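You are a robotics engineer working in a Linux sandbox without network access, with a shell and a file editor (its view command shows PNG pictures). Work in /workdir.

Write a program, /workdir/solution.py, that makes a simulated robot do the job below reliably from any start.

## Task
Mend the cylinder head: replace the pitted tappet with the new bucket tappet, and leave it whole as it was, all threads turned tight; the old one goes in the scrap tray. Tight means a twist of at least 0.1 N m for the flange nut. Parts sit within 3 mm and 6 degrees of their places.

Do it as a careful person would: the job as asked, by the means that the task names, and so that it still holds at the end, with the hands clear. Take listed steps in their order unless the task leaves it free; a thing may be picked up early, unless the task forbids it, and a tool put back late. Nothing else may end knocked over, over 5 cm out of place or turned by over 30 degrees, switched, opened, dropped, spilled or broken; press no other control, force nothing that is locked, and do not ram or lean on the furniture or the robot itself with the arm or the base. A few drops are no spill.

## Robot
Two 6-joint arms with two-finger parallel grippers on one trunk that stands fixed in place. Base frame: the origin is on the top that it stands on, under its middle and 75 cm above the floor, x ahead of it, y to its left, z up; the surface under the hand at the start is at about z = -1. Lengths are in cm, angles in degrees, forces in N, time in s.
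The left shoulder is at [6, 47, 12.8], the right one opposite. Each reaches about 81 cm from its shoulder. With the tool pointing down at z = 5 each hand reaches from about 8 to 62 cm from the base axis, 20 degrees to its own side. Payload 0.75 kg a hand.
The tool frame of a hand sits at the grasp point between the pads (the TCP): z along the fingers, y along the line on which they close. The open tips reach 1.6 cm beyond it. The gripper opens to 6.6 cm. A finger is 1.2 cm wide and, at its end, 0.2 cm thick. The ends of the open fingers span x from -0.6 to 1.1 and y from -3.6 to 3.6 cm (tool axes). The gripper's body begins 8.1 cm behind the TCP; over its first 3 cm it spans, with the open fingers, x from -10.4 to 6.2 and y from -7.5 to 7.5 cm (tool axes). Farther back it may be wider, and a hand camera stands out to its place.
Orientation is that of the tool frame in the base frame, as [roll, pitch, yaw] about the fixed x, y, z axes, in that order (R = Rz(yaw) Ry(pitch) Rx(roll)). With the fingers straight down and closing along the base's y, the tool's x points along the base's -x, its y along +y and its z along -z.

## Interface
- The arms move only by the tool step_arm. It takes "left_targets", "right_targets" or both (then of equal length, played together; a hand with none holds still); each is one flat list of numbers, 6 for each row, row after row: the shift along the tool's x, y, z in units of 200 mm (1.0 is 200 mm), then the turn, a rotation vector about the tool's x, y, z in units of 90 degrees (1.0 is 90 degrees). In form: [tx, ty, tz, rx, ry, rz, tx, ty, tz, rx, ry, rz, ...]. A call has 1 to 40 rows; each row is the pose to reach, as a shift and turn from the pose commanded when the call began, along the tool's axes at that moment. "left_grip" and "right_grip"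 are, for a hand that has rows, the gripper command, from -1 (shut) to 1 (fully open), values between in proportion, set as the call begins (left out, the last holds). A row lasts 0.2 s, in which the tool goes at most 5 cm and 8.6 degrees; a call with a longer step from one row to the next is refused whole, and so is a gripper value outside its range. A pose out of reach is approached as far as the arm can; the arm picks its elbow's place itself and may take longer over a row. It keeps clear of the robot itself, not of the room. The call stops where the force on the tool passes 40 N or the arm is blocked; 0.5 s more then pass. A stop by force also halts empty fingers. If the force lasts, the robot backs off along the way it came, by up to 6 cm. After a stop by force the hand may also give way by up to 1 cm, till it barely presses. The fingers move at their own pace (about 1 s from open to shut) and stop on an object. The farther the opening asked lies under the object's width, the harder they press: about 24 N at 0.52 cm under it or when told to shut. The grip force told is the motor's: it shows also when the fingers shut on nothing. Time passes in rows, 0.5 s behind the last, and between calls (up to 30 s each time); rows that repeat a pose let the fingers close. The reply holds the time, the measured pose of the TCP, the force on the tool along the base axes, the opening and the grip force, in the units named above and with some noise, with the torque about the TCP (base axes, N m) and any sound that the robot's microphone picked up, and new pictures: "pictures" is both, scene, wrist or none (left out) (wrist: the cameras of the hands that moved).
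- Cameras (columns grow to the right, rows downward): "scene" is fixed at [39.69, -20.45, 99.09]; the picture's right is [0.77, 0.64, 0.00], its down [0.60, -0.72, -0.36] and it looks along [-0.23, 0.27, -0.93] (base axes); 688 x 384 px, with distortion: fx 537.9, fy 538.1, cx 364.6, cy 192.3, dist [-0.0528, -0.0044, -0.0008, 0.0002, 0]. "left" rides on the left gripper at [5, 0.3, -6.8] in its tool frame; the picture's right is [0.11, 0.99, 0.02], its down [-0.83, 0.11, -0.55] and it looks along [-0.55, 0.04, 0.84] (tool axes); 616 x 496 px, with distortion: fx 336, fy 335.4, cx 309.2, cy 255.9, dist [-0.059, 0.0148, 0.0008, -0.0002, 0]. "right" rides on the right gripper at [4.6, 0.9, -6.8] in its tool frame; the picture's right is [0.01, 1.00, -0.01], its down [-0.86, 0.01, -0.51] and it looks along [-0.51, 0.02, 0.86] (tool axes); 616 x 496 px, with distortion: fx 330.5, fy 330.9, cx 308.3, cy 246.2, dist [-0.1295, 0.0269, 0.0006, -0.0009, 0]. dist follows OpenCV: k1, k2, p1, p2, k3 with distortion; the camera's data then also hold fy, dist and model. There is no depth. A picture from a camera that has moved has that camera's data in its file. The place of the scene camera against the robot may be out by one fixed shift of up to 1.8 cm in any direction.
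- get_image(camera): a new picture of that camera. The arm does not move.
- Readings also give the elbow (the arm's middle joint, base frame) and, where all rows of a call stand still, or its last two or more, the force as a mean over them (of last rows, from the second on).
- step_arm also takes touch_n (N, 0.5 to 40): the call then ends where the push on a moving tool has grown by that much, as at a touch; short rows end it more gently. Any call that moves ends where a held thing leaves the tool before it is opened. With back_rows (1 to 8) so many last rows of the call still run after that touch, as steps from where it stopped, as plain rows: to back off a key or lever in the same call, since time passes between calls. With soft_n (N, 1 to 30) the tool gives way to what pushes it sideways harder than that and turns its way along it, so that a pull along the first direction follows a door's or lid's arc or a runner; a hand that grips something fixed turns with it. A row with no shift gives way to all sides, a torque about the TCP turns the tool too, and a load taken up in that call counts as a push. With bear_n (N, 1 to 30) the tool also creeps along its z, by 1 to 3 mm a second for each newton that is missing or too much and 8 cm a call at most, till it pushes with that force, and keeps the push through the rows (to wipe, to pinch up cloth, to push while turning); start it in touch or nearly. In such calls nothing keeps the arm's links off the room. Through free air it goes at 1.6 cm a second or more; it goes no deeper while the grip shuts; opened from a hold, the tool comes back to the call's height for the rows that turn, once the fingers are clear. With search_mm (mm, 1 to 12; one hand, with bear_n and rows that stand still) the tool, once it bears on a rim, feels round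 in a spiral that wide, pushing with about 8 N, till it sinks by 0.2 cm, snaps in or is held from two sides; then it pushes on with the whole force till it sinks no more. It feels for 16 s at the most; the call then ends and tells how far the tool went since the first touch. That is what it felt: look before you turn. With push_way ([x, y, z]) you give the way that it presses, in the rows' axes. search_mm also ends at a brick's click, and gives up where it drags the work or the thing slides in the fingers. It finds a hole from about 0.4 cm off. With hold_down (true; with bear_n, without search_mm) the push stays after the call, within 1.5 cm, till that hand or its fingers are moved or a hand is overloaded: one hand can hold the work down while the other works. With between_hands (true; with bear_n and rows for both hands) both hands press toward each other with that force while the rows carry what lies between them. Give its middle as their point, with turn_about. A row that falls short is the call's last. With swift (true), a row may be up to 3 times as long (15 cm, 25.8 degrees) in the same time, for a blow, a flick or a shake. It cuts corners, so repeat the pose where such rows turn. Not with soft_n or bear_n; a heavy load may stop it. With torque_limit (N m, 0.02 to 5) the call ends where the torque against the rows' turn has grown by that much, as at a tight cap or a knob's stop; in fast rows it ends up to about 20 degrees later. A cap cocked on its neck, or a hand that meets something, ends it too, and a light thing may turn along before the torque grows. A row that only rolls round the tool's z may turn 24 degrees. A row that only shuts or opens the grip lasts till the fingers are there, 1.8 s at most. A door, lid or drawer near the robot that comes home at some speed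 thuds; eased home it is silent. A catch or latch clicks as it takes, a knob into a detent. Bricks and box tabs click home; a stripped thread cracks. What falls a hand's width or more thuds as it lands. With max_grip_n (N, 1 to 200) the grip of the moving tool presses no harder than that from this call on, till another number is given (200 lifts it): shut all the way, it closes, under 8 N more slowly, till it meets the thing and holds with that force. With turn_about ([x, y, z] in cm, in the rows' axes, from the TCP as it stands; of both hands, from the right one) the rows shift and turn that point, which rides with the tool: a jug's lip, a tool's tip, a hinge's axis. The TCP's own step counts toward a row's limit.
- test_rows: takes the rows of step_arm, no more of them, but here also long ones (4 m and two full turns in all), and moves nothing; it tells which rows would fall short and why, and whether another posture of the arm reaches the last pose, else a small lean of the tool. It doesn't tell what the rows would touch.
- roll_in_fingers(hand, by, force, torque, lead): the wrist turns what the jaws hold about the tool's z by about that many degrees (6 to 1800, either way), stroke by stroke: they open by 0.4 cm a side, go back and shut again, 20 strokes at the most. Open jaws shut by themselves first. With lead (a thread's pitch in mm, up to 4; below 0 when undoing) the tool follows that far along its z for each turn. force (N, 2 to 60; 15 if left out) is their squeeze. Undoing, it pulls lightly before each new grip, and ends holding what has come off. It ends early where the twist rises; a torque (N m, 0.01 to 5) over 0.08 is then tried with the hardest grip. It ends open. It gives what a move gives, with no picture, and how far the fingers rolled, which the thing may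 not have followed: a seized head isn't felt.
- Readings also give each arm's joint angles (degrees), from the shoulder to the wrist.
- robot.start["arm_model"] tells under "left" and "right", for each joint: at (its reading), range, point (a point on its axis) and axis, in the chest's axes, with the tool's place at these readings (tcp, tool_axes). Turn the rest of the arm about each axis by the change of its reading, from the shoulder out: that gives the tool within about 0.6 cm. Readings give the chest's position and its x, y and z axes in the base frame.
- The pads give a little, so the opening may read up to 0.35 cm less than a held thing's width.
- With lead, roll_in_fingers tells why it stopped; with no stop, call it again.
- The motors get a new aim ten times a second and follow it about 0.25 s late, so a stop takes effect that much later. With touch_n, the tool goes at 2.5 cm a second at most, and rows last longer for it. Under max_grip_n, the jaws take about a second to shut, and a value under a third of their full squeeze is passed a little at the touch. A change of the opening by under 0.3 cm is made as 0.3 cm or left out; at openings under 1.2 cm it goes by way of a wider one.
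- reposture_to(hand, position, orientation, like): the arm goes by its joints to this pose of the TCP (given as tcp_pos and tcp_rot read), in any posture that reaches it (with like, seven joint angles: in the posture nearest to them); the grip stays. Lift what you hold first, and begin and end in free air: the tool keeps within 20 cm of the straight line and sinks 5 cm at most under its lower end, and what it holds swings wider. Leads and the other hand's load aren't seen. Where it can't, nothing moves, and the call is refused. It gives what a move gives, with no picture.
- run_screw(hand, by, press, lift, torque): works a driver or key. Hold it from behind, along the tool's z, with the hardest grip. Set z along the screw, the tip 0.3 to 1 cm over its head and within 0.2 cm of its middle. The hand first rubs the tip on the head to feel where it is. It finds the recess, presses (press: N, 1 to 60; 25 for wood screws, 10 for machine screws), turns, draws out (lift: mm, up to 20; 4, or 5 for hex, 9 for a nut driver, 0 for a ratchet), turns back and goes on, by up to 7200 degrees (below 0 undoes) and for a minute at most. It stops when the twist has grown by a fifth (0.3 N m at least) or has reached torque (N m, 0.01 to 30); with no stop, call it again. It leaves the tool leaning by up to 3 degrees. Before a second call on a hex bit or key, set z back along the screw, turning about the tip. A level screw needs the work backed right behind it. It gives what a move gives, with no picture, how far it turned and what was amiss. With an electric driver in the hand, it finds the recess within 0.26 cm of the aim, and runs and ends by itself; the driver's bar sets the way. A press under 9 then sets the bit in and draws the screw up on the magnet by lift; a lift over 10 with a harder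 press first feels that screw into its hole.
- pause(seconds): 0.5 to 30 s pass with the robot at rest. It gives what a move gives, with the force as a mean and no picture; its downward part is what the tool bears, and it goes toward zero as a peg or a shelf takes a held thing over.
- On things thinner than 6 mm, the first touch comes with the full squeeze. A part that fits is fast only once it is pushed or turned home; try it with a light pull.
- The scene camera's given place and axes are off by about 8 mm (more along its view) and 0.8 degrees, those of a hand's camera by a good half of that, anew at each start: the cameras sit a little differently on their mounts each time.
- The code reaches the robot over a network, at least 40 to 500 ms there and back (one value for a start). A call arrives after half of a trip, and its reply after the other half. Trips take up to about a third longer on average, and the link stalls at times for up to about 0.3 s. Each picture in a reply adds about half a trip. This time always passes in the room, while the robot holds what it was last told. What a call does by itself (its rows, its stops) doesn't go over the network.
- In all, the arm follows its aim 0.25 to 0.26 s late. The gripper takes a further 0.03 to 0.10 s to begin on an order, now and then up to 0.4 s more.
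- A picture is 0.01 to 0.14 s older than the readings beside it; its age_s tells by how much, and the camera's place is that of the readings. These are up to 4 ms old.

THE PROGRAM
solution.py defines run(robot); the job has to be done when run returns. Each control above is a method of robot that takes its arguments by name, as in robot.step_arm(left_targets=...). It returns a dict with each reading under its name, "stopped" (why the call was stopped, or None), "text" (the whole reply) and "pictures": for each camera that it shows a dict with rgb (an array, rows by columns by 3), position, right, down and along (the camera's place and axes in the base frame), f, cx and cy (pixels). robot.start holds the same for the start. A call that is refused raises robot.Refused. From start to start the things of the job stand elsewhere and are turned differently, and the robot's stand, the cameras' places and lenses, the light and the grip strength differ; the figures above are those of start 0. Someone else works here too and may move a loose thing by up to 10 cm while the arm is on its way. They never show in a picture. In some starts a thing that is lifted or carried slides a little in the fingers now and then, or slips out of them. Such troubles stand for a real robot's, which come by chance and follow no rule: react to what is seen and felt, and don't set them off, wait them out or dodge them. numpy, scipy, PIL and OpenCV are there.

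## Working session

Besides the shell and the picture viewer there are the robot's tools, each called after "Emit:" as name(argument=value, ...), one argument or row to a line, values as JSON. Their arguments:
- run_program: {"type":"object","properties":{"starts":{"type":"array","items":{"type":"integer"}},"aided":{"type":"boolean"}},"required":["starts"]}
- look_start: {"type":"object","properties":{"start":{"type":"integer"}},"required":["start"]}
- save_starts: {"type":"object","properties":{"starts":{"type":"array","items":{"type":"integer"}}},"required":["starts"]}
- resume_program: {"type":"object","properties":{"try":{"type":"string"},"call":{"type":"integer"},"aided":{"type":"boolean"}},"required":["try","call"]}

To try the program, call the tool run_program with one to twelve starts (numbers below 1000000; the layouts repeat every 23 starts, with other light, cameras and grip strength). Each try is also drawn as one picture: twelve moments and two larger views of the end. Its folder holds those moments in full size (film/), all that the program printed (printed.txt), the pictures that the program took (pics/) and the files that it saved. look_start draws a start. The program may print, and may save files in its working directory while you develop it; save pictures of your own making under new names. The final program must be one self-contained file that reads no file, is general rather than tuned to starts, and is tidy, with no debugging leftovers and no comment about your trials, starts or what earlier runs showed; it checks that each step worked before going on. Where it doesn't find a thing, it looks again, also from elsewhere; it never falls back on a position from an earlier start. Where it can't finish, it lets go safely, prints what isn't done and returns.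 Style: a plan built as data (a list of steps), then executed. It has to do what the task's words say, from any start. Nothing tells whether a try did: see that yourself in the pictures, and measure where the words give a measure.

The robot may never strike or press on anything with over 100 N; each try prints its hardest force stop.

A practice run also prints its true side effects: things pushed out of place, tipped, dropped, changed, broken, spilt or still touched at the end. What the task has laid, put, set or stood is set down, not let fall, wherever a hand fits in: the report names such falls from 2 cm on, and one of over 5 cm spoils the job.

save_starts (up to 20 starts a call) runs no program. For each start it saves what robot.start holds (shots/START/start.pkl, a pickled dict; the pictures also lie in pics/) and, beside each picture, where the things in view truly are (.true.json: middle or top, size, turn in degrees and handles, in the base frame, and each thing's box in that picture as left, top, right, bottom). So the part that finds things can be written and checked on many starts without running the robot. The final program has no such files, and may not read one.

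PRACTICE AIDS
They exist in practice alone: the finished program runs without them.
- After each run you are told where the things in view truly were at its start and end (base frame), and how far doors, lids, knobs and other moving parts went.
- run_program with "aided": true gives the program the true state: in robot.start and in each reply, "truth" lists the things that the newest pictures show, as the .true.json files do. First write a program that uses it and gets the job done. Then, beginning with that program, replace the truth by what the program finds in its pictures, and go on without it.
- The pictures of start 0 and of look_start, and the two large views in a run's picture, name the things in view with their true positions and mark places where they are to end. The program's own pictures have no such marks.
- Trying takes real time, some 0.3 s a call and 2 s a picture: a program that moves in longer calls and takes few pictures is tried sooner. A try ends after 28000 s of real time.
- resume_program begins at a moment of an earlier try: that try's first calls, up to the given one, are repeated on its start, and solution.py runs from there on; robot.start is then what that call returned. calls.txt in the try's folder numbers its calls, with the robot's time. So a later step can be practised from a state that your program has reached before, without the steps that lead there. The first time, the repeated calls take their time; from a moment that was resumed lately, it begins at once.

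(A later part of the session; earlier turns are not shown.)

View /workdir/view/a.png

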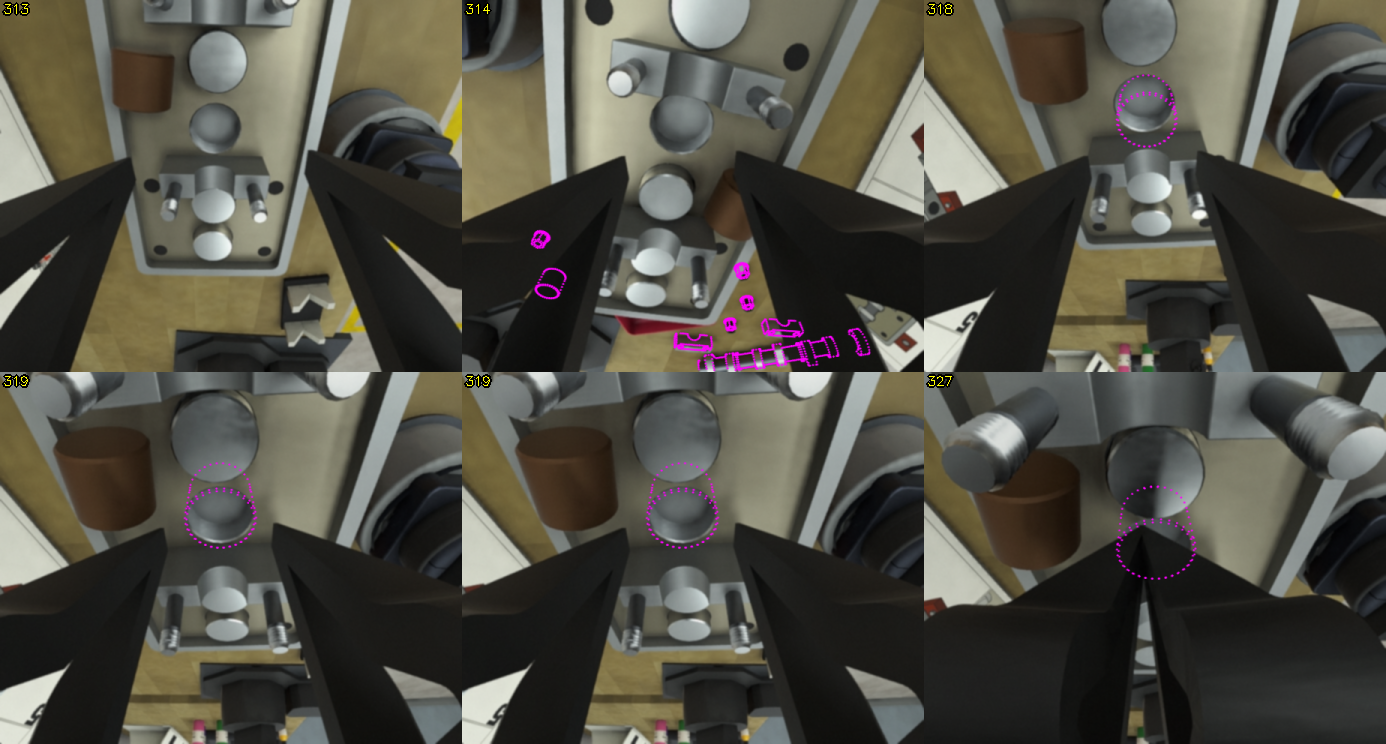

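```bash
cd /workdir && ls && wc -l src/* && ls dev
```

```text
__pycache__
dev
pics
runs
shots
solution.py
src
src_v1
src_v2
src_v3
src_v4
start0
view
   152 src/10_geometry.py
   127 src/20_view.py
   252 src/30_arm.py
   136 src/40_head.py
   263 src/45_shapes.py
   176 src/50_bench.py
   186 src/60_job.py
   395 src/70_hands.py
   368 src/80_steps.py
  2055 total
__pycache__
ba0.py
build.sh
cal0.py
cal1.py
core.py
data.py
draw.py
e1.py
ed.py
ends.py
exp1.py
exp10.py
exp11.py
exp12.py
exp2.py
exp3.py
exp4.py
exp5.py
exp6.py
exp7.py
exp8.py
exp9.py
face.py
final.py
final_out.py
geo0.py
harness.py
he2.py
he3.py
holdeval.py
holdset.py
kin0.py
kin1.py
kin2.py
kin3.py
kin4.py
lib.py
lifts.py
lifts2.py
maps.py
mont.py
raw.sh
shaft.py
show.py
slides.py
sum.sh
survey.py
t1.py
t10.py
t11.py
t2.py
t3.py
t4.py
t5.py
t6.py
t7.py
t8.py
t9.py
tops.py
tr.sh
turns.py
verd.py
views.pkl
vis.py
```

```bash
cd /workdir && cat src/10_geometry* src/20_view* src/30_arm*
```

```text
"""Replace the pitted tappet of a cylinder head.

The holes in the head's deck and the fingertips, both seen by the hand cameras, tell where the hands truly are.
Lengths are in cm, angles in degrees unless they are joint vectors (radians), poses are 4 x 4 matrices.
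"""
from contextlib import suppress
from dataclasses import dataclass
from functools import partial
from itertools import combinations, permutations, product

import cv2
import numpy as np
from numpy.linalg import inv, norm
from scipy import ndimage
from scipy.spatial.transform import Rotation


class Trouble(Exception):
    """A step did not have the effect it should have."""


MISHAPS = (Trouble, ArithmeticError, LookupError, ValueError, cv2.error)
FITTED, UNSEATED, HELD, LOOSE, LOST = "fitted", "unseated", "held", "loose", "lost"


# ---------------------------------------------------------------------------------------------------- geometry

UP = np.array([0.0, 0.0, 1.0])
FLAT = np.array([1.0, 1.0, 0.0])


def rotation(vector):
    return cv2.Rodrigues(np.asarray(vector, float))[0]


def rotation_vector(matrix):
    return Rotation.from_matrix(matrix).as_rotvec()


def turn(axis, degrees):
    return rotation(np.eye(3)["xyz".index(axis)] * np.radians(degrees))


def frame(position=(0, 0, 0), axes=np.eye(3)):
    pose = np.eye(4)
    pose[:3, :3], pose[:3, 3] = axes, position
    return pose


def nudge(values):
    """The pose made of a shift and a rotation vector in degrees."""
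    return frame(values[:3], rotation(np.radians(values[3:])))


def shifted(pose, shift):
    return frame(pose[:3, 3] + shift, pose[:3, :3])


def down(yaw=0.0, lean=0.0):
    """Tool axes with the fingers down; a positive lean brings the camera over the fingertips."""
    return turn("z", yaw) @ np.diag([-1.0, 1.0, -1.0]) @ turn("y", lean)


def carry(pose, points):
    return np.asarray(points, float) @ pose[:3, :3].T + pose[:3, 3]


def carry_each(poses, points):
    return np.einsum("nij,kj->nki", poses[:, :3, :3], points) + poses[:, None, :3, 3]


def unit(vectors):
    return vectors / (norm(vectors, axis=-1, keepdims=True) + 1e-12)


def wrap(degrees, period=360.0):
    return (degrees + period / 2) % period - period / 2


def bearing(vector):
    return np.degrees(np.arctan2(vector[1], vector[0]))


def yaw_of(pose):
    return wrap(bearing(pose[:3, 1]) - 90)


def between(a, b):
    """The angle between unit vectors."""
    return np.degrees(np.arccos(np.clip((a * b).sum(axis=-1), -1, 1)))


def tilt_of(pose):
    return between(pose[..., :3, 2], UP)


def fallen(pose):
    return tilt_of(pose) > 45


def askew(a, b):
    return np.degrees(norm(rotation_vector(a[:3, :3] @ b[:3, :3].T)))


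def straight(start, goal, pace=3.0):
    """Poses in even steps on the straight way to a goal."""
    shift, twist = goal[:3, 3] - start[:3, 3], rotation_vector(goal[:3, :3] @ start[:3, :3].T)
    count = int(max(norm(shift) / pace, askew(start, goal) / 6)) + 1
    return [frame(start[:3, 3] + part * shift, rotation(part * twist) @ start[:3, :3])
            for part in np.linspace(0, 1, count + 1)[1:]]


def circle(count):
    angles = np.arange(count) * 2 * np.pi / count
    return np.c_[np.cos(angles), np.sin(angles), np.zeros(count)]


def grid(*ranges):
    return np.stack(np.meshgrid(*ranges, indexing="ij"), axis=-1).astype(float)


def block_distance(points, block):
    beyond = np.abs(points[..., :2] - block[:2]) - block[2:4]
    aside = norm(np.maximum(beyond, 0), axis=-1) + np.minimum(beyond.max(axis=-1), 0) - block[4]
    above = points[..., 2] - block[5]
    return np.hypot(np.maximum(aside, 0), np.maximum(above, 0)) + np.minimum(np.maximum(aside, above), 0)


def rod_distance(points, start, end, radius):
    way = np.subtract(end, start)
    part = np.clip((points - start) @ way / (way @ way), 0, 1)
    return norm(points - start - part[..., None] * way, axis=-1) - radius


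def adjust(residuals, spread, start=None, rounds=6):
    """Robust Gauss-Newton fit. Residuals are in units of their noise; each value has a zero-mean prior."""
    spread = np.asarray(spread, float)
    values = np.zeros(len(spread)) if start is None else np.array(start, float)
    for _ in range(rounds):
        errors = residuals(values)
        slopes = np.array([(residuals(values + step) - errors) / 1e-4 for step in 1e-4 * np.eye(len(values))])
        weight = np.ones(len(errors))
        for _ in range(8):
            normal = (slopes * weight) @ slopes.T + np.diag(spread ** -2)
            change = -np.linalg.solve(normal, slopes @ (weight * errors) + values / spread ** 2)
            weight = 1 / (1 + ((errors + change @ slopes) / 2) ** 2)
        values = values + change
        if np.abs(change).max() < 2e-3:
            break
    return values


# ---------------------------------------------------------------------------------------------------- pictures

class View:
    """A picture with the pose of its camera."""

    def __init__(self, picture):
        self.colour = cv2.GaussianBlur(picture["rgb"].astype(np.float32), (0, 0), 0.7)
        self.grey = self.colour.mean(axis=2)
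        self.focal = np.array([picture["f"], picture.get("fy", picture["f"])])
        self.centre = np.array([picture["cx"], picture["cy"]])
        self.lens = np.array(picture.get("dist", np.zeros(5)), float)
        axes = Rotation.from_matrix(np.c_[picture["right"], picture["down"], picture["along"]]).as_matrix()
        self.pose = frame(picture["position"], axes)
        self.covered = np.zeros(self.grey.shape, np.uint8)
        self.arm = self.joints = self.tool = self.opening = self.head = None

    def project(self, points, pose=None):
        pose = self.pose if pose is None else pose
        local = (np.asarray(points, float) - pose[:3, 3]) @ pose[:3, :3]
        x, y = np.moveaxis(local[..., :2] / np.maximum(local[..., 2:], 0.01), -1, 0)
        r2 = np.minimum(x * x + y * y, 2.5)
        k1, k2, p1, p2, k3 = self.lens
        gain = 1 + r2 * (k1 + r2 * (k2 + r2 * k3)) + 2 * p1 * y + 2 * p2 * x
        bent = np.stack([x * gain + p2 * r2, y * gain + p1 * r2], axis=-1)
        return np.where((r2 < 2.5)[..., None], bent * self.focal + self.centre, -999.0)

    def rays(self, pixels):
        pixels = np.asarray(pixels, float)
        matrix = np.array([[self.focal[0], 0, self.centre[0]], [0, self.focal[1], self.centre[1]], [0, 0, 1]])
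        flat = cv2.undistortPointsIter(pixels.reshape(-1, 1, 2), matrix, self.lens, None, None,
                                       (cv2.TERM_CRITERIA_COUNT, 20, 0))[:, 0]
        return (np.c_[flat, np.ones(len(flat))] @ self.pose[:3, :3].T).reshape(pixels.shape[:-1] + (3,))

    def on_level(self, pixels, height):
        rays = self.rays(pixels)
        return self.pose[:3, 3] + rays * (height - self.pose[2, 3]) / np.minimum(rays[..., 2:], -1e-3)

    def holds(self, pixels, margin=2):
        return ((pixels >= margin) & (pixels <= np.array(self.grey.shape[::-1]) - 1 - margin)).all(axis=-1)

    def sample(self, pixels, image=None):
        image = self.grey if image is None else image
        flat = np.asarray(pixels, np.float32).reshape(-1, 2)
        sheet = np.resize(flat, (len(flat) // 1024 + 1, 1024, 2))
        values = cv2.remap(image, sheet, None, cv2.INTER_LINEAR, borderMode=cv2.BORDER_REPLICATE)
        return values.reshape(-1, *image.shape[2:])[:len(flat)].reshape(pixels.shape[:-1] + image.shape[2:])

    def outline(self, points, tangents, pose=None):
        """Pixels of edge points and their normals, which point outward for an outline that runs anticlockwise."""
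        pixels = self.project(points, pose)
        along = unit(self.project(points + 0.01 * tangents, pose) - pixels)
        return pixels, along[..., ::-1] * [-1, 1]

    def edges(self, pixels, normals, reach, sign=0):
        """The strongest edge along each normal (sign 1: lighter outside, 0: any change of colour), and its strength."""
        steps = np.arange(-reach - 1, reach + 1.01, 0.5)
        lines = pixels[:, None] + steps[:, None] * normals[:, None]
        along = normals[:, None, ::-1] * [1, -1]
        profile = self.sample(np.array([lines - along, lines, lines + along]), self.colour).mean(axis=0)
        slope = profile[:, 2:] - profile[:, :-2]
        slope = sign * slope.mean(axis=2) if sign else np.sqrt((slope ** 2).mean(axis=2))
        best = slope[:, 1:-1].argmax(axis=1) + 1
        before, peak, after = (slope[np.arange(len(best)), best + k] for k in (-1, 0, 1))
        bend = np.minimum(before - 2 * peak + after, -1e-6)
        offset = steps[best + 1] + np.clip(0.25 * (before - after) / bend, -0.5, 0.5)
        return pixels + offset[:, None] * normals, np.where((peak >= before) & (peak >= after), peak, 0.0)

    def edge_maps(self, slack):
        """For each of 12 directions, how clearly an edge with that normal passes within slack pixels."""
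        light = np.log(self.colour + 25)
        slopes = cv2.Sobel(light, -1, 1, 0) + 1j * cv2.Sobel(light, -1, 0, 1)
        squared = (slopes ** 2).mean(axis=2)
        power, angle = np.abs(squared), np.angle(squared)
        clarity = power / (0.05 + 0.7 * power + 0.3 * cv2.dilate(power, np.ones((3, 3))))
        spread = cv2.getStructuringElement(cv2.MORPH_ELLIPSE, (2 * slack + 1,) * 2)
        return np.array([cv2.dilate(clarity * np.maximum(0, 3 * np.cos(angle - k * np.pi / 6) - 2), spread)
                         for k in range(12)])

    def cover(self, points):
        """Leave out the pixels within the outline of some points."""
        pixels = self.project(points)
        pixels = pixels[pixels[:, 0] > -999].astype(np.int32)
        if len(pixels):
            cv2.fillConvexPoly(self.covered, cv2.convexHull(pixels), 255)

    def shows(self, pixels):
        """Whether pixels lie in the picture and clear of the hand."""
        return self.holds(pixels) & (self.sample(pixels, self.covered) == 0)


def dark_discs(view, height, radius):
    """Pixels of the centres of all whole dark discs of about that radius on a level."""
    ground = cv2.morphologyEx(view.grey, cv2.MORPH_CLOSE, np.ones((61, 61), np.uint8))
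    dark = (view.grey < 0.55 * ground).astype(np.uint8)
    ring, found = circle(24), []
    for contour in cv2.findContours(dark, cv2.RETR_LIST, cv2.CHAIN_APPROX_NONE)[0]:
        if not 12 <= len(contour) <= 250:
            continue
        rim = view.on_level(contour[:, 0], height)
        centre = (rim.max(axis=0) + rim.min(axis=0)) / 2
        spokes = norm(rim - centre, axis=1)
        size = spokes.mean()
        if not 0.6 * radius < size < 1.3 * radius or spokes.std() > 0.2 * radius:
            continue
        for reach in (3, 2):
            pixels, normals = view.outline(centre + size * ring, np.cross(UP, ring))
            spokes = norm(view.on_level(view.edges(pixels, normals, reach, 1)[0], height) - centre, axis=1)
            fit = np.linalg.lstsq(ring + UP, spokes, rcond=None)[0]
            centre, size = centre + fit * [1, 1, 0], fit[2]
        rough = np.abs(spokes - (ring + UP) @ fit).max() / size
        inside = view.sample(view.project(centre + 0.45 * size * ring)).max()
        outside = np.percentile(view.sample(view.project(centre + 1.4 * size * ring)), 30)
        if view.holds(pixels).all() and rough < 0.09 and abs(size / radius - 1) < 0.2 and inside < 0.6 * outside:
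            found.append(view.project(centre))
    return np.array(found).reshape(-1, 2)


def polyline(corners, spacing, trim=0.12):
    """Points and tangents along straight edges, kept off the corners."""
    points, tangents = [], []
    for a, b in zip(corners[:-1], corners[1:]):
        parts = np.linspace(trim, 1 - trim, max(3, round(norm(b - a) / spacing)))
        points.append(a + parts[:, None] * (b - a))
        tangents.append(np.tile(unit(b - a), (len(parts), 1)))
    return np.vstack(points), np.vstack(tangents)


# ---------------------------------------------------------------------------------------------------- arms

OPEN = 6.6
TIP = 1.6
PAD = np.array([0.3, 0.0, TIP - 0.45])
# Outline of a fingertip as its camera sees it, in tool axes with y counted from the gripping face.
FINGER = np.array([[1.16, 0.88, 0], [0.845, 0.166, TIP], [0.845, 0, TIP], [-0.152, 0, TIP], [-0.717, 0.15, 0]])


def pad_at(point, yaw, lean):
    """The pose of the tool that has a point between the ends of its pads."""
    return frame(point, down(yaw, lean)) @ frame(-PAD)


def finger_edges(opening):
    parts = polyline(FINGER[:2], 0.16), polyline(FINGER[2:], 0.16)
    points = np.vstack([part[0] for part in parts]) + [0, opening / 2, 0]
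    tangents = np.vstack([part[1] for part in parts])
    return np.r_[points, points * [1, -1, 1]], np.r_[tangents, tangents * [-1, 1, -1]]


def finger_mask(view, eye):
    """The pixels that the fingers cover."""
    back = np.linspace(0, 3.4, 18)[:, None]
    outline = np.r_[FINGER[1] + back[::-1] * (FINGER[0] - FINGER[1]), FINGER[2:3],
                    FINGER[3] + back * (FINGER[4] - FINGER[3])] + [0, view.opening / 2, 0]
    mask = np.zeros(view.grey.shape, np.uint8)
    for side in (-1, 1):
        pixels = view.project(outline * [1, side, 1], eye)
        pixels = pixels[pixels[:, 0] > -999]
        beyond = [pixels[-1] + [0, 900], pixels[0] + [900 * side, 900], pixels[0] + [900 * side, 0]]
        cv2.fillPoly(mask, [np.r_[pixels, beyond].astype(np.int32)], 255)
    return cv2.dilate(mask, np.ones((5, 5)))


class Chain:
    """The kinematics of one arm."""
    USED = [0, 1, 3, 4, 5, 6]

    def __init__(self, model, chest):
        self.zero = np.radians(np.array(model["at"])[self.USED])
        self.limits = np.radians(np.array(model["range"])[self.USED])
        self.points = np.array(model["point"])[self.USED] + chest
        self.axes = unit(np.array(model["axis"])[self.USED])
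        self.tool = frame(model["tcp"] + chest, Rotation.from_matrix(np.array(model["tool_axes"]).T).as_matrix())

    def links(self, joints):
        poses = [np.eye(4)]
        for axis, point, angle in zip(self.axes, self.points, joints - self.zero):
            axes = rotation(axis * angle)
            poses.append(poses[-1] @ frame(point - axes @ point, axes))
        return poses[1:]

    def pose(self, joints):
        return self.links(joints)[-1] @ self.tool

    def solve(self, goal, joints, still=()):
        """Joints for a pose; with some joints kept still, the position goes before the orientation."""
        joints = joints.copy()
        weight = np.repeat([1.0, 2.0 if still else 20.0], 3)
        free = [j for j in range(6) if j not in still]
        for _ in range(40):
            links = self.links(joints)
            pose = links[-1] @ self.tool
            axes = np.array([link[:3, :3] @ axis for link, axis in zip(links, self.axes)])
            levers = pose[:3, 3] - np.array([carry(link, point) for link, point in zip(links, self.points)])
            slopes = (np.c_[np.cross(axes, levers), axes] * weight)[free]
            error = np.r_[goal[:3, 3] - pose[:3, 3], rotation_vector(goal[:3, :3] @ pose[:3, :3].T)] * weight
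            step = np.linalg.solve(slopes @ slopes.T + 0.01 * np.eye(len(free)), slopes @ error)
            joints[free] += step * min(1.0, 0.3 / (np.abs(step).max() + 1e-12))
            if np.abs(step).max() < 1e-5:
                break
        return joints

    def strain(self, poses):
        """How near poses bring the arm to its limits: 0 at ease, 1 at a limit."""
        shoulder, elbow, wrist = self.points[[1, 2, 4]]
        fingers, closing = poses[:, :3, 2], poses[:, :3, 1]
        reach = poses[:, :3, 3] - norm(self.tool[:3, 3] - wrist) * fingers - shoulder
        stretch = norm(reach, axis=1) / (norm(elbow - shoulder) + norm(wrist - elbow))
        slope = np.arcsin(unit(reach)[:, 2:]) - np.arccos(np.minimum(stretch, 1))[:, None]
        forearm = np.cos(slope) * unit(reach * FLAT) + np.sin(slope) * UP
        hinge = unit(np.cross(forearm, fingers))
        bend, roll = between(forearm, fingers), between(hinge, closing)
        twist = between(hinge, unit(np.cross(UP, reach)))
        body = carry_each(poses, grid([-4.3, 4.3], [-7.5, 0, 7.5], [-7]).reshape(-1, 3))
        gap = rod_distance(body, shoulder * FLAT, shoulder - 2 * UP, 9.0).min(axis=1)
        return np.max([0 * bend, (stretch - 0.88) / 0.105, (bend - 105) / 19, (35 - bend) / 25, (roll - 140) / 30,
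                       (twist - 50) / 70, (22 - norm(reach * FLAT, axis=1)) / 10, 1 - gap / 2.5], axis=0) ** 4


class Arm:
    """One arm, moved by its true pose: the readings corrected by joint offsets and by the newest look."""
    SHOULDER = 1
    LEAST_MOVE = np.radians([0.03, 0.05, 0.05, 0.08, 0.06, 0.3])

    def __init__(self, robot, side):
        self.robot, self.side = robot, side
        self.chain = Chain(robot.start["arm_model"][side], np.array(robot.start["chest position"]))
        self.base = self.chain.points[self.SHOULDER]
        self.sign = np.sign(self.base[1])
        self.play = np.radians([0.14, 1.05, 0.42, 0.15, 0.2, 0.17])
        self.wound = np.zeros(6)
        self.bias, self.fix = np.zeros(6), np.eye(4)
        self.eye = self.told_eye = self.view = None
        self.load = self.in_hand = self.held_width = None
        self.take(robot.start)

    @property
    def pose(self):
        return self.fix @ self.chain.pose(self.joints + self.bias)

    @property
    def position(self):
        return self.pose[:3, 3]

    @property
    def yaw(self):
        return yaw_of(self.pose)

    @property
    def push(self):
        return self.reading("contact_force")[2]

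    @property
    def keeps_aim(self):
        return "commanded pose is now the measured" not in self.reply["text"]

    def reading(self, name):
        return np.array(self.reply[f"{self.side}_{name}"])

    def take(self, reply):
        self.reply = reply
        read = frame(self.reading("tcp_pos"), Rotation.from_euler("xyz", self.reading("tcp_rot"), True).as_matrix())
        self.joints = self.chain.solve(read, np.radians(self.reading("joint angles")[Chain.USED]))
        self.opening = float(self.reading("opening"))
        self.view = View(reply["pictures"][self.side]) if self.side in (reply.get("pictures") or {}) else None
        if self.view:
            if self.eye is None:
                self.eye = self.told_eye = inv(read) @ self.view.pose
            self.view.arm, self.view.joints, self.view.opening = self, self.joints, self.opening
            self.place_view(self.view, self.fix)
        if self.load:
            self.load.pose = self.pose @ self.in_hand
            if self.opening < self.held_width - 0.7:
                part, self.load = self.load, None
                part.state = LOST
                raise Trouble(f"the {part.name} slipped out of the fingers")
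        return reply

    def place_view(self, view, fix=np.eye(4)):
        view.tool = fix @ self.chain.pose(view.joints + self.bias)
        view.pose, view.covered = view.tool @ self.eye, finger_mask(view, self.eye)

    def joints_for(self, goal, near=None, still=()):
        near = self.joints if near is None else near
        return self.chain.solve(inv(self.fix) @ goal, near + self.bias, still) - self.bias

    def send(self, steps, grip=None, look=False, **options):
        rows = [np.r_[step[:3, 3] / 20, np.degrees(rotation_vector(step[:3, :3])) / 90] for step in steps]
        options[f"{self.side}_targets"] = [round(float(value), 6) for value in np.ravel(rows)]
        if grip is not None:
            options[f"{self.side}_grip"] = float(np.clip(2 * grip / OPEN - 1, -1, 1))
        if look:
            options["pictures"] = "wrist"
        try:
            return self.take(self.robot.step_arm(**options))
        except self.robot.Refused as refusal:
            raise Trouble(f"a move of the {self.side} arm was refused ({refusal})") from refusal

    def stay(self, rows=1, **options):
        before = self.joints
        reply = self.send([np.eye(4)] * rows, **options)
        self.wound = (self.wound + before - self.joints) * self.keeps_aim
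        return reply

    def follow(self, poses, still=(), pressing=False, **options):
        """Go through poses, a row for each, leading each joint by the play that its friction leaves."""
        while len(poses) > 38:
            reply, poses = self.follow(poses[:30], grip=options.get("grip")), poses[30:]
            if reply["stopped"]:
                return reply
        first, count = self.joints, len(poses)
        joints, wound, aims = first, self.wound, []
        for pose in poses:
            change = self.joints_for(pose, joints, still) - joints
            moving = np.abs(change) * count > self.LEAST_MOVE
            wound = np.where(moving, np.sign(change) * self.play, np.clip(wound, -self.play / 2, self.play / 2))
            if count > 1 and not aims:
                aims.append(self.chain.pose(joints + wound))
            joints = joints + change
            aims.append(self.chain.pose(joints + wound))
        reply = self.send(inv(self.chain.pose(first + self.wound)) @ np.array(aims + aims[-1:]), **options)
        left = joints + wound - self.joints
        moved = moving & ((np.abs(self.joints - first) > np.radians(0.1)) | (count > 3))
        if not self.keeps_aim:
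            self.wound = np.zeros(6)
        elif pressing and not reply["stopped"]:
            self.wound = left
        else:
            if count <= 2 and not reply["stopped"]:
                reversed_now = moved & (np.sign(wound) * self.wound < -0.2 * self.play)
                learnt = np.clip(left * np.sign(wound), 0.3 * self.play, 1.7 * self.play + 0.002)
                self.play = np.where(reversed_now, 0.85 * self.play + 0.15 * learnt, self.play)
            self.wound = np.where(moved, np.sign(wound) * self.play, np.clip(left, -self.play, self.play))
        return reply

    def move(self, goal, pace=3.0, **options):
        """Go straight to a pose; the shoulder, which has the most play, takes no part in a slight move."""
        slight = (abs(self.joints_for(goal) - self.joints)[self.SHOULDER] < np.radians(0.45)
                  and norm(goal[:3, 3] - self.position) < 5)
        return self.follow(straight(self.pose, goal, pace), (self.SHOULDER,) if slight else (), **options)

    def arc(self, start, goal, height, pull):
        """Poses on a way round the shoulder that keeps over a height and never overwinds the wrist."""
        ends = []
        for pose in (start, goal):
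            reach = (pose[:3, 3] - self.base) * FLAT
            heading = wrap(bearing(reach) + 45 * self.sign) - 45 * self.sign
            axes = turn("z", -heading) @ pose[:3, :3]
            tilt = np.degrees(rotation_vector(axes @ down(yaw_of(axes)).T))
            ends.append(np.r_[heading, yaw_of(axes), norm(reach), max(pose[2, 3], height), tilt])
        change = ends[1] - ends[0]
        length = norm([np.radians(change[0]) * max(end[2] for end in ends), abs(change[2]) + 3 * pull, change[3]])
        poses = []
        for part in np.linspace(0, 1, int(max(length / 3, (abs(change[:2].sum()) + norm(change[4:])) / 6)) + 2):
            heading, yaw, radius, level, *tilt = ends[0] + part * change
            poses.append(frame(self.base * FLAT, turn("z", heading))
                         @ frame([radius - pull * np.sin(np.pi * part), 0, level], rotation(np.radians(tilt)) @ down(yaw)))
        return poses

    def spin(self, degrees, rise=0.0, pace=23.9, **options):
        """Set the grip, then roll about the tool's axis, anticlockwise as seen from above."""
        parts = np.linspace(0, 1, int(np.ceil(abs(degrees) / pace)) + 1)
        steps = [frame([0, 0, -rise * part], turn("z", -degrees * part)) for part in parts]
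        aim = self.chain.pose(self.joints + self.wound) @ steps[-1]
        reply = self.send(steps, **options)
        self.wound = np.clip(self.chain.solve(aim, self.joints) - self.joints, -self.play, self.play) * self.keeps_aim
        return reply

    def settle(self, goal, within=0.06, height=0.2, tries=6):
        """Repeat a short move until the tool rests close enough to the goal, or on something above it."""
        for _ in range(tries):
            miss = goal[:3, 3] - self.position
            if miss[2] < 0 and self.push > 24:
                self.move(shifted(self.pose, 0.1 * UP))
                break
            if norm(miss[:2]) < within and abs(miss[2]) < height and askew(goal, self.pose) < 0.6 + 10 * within:
                break
            self.move(goal)
```

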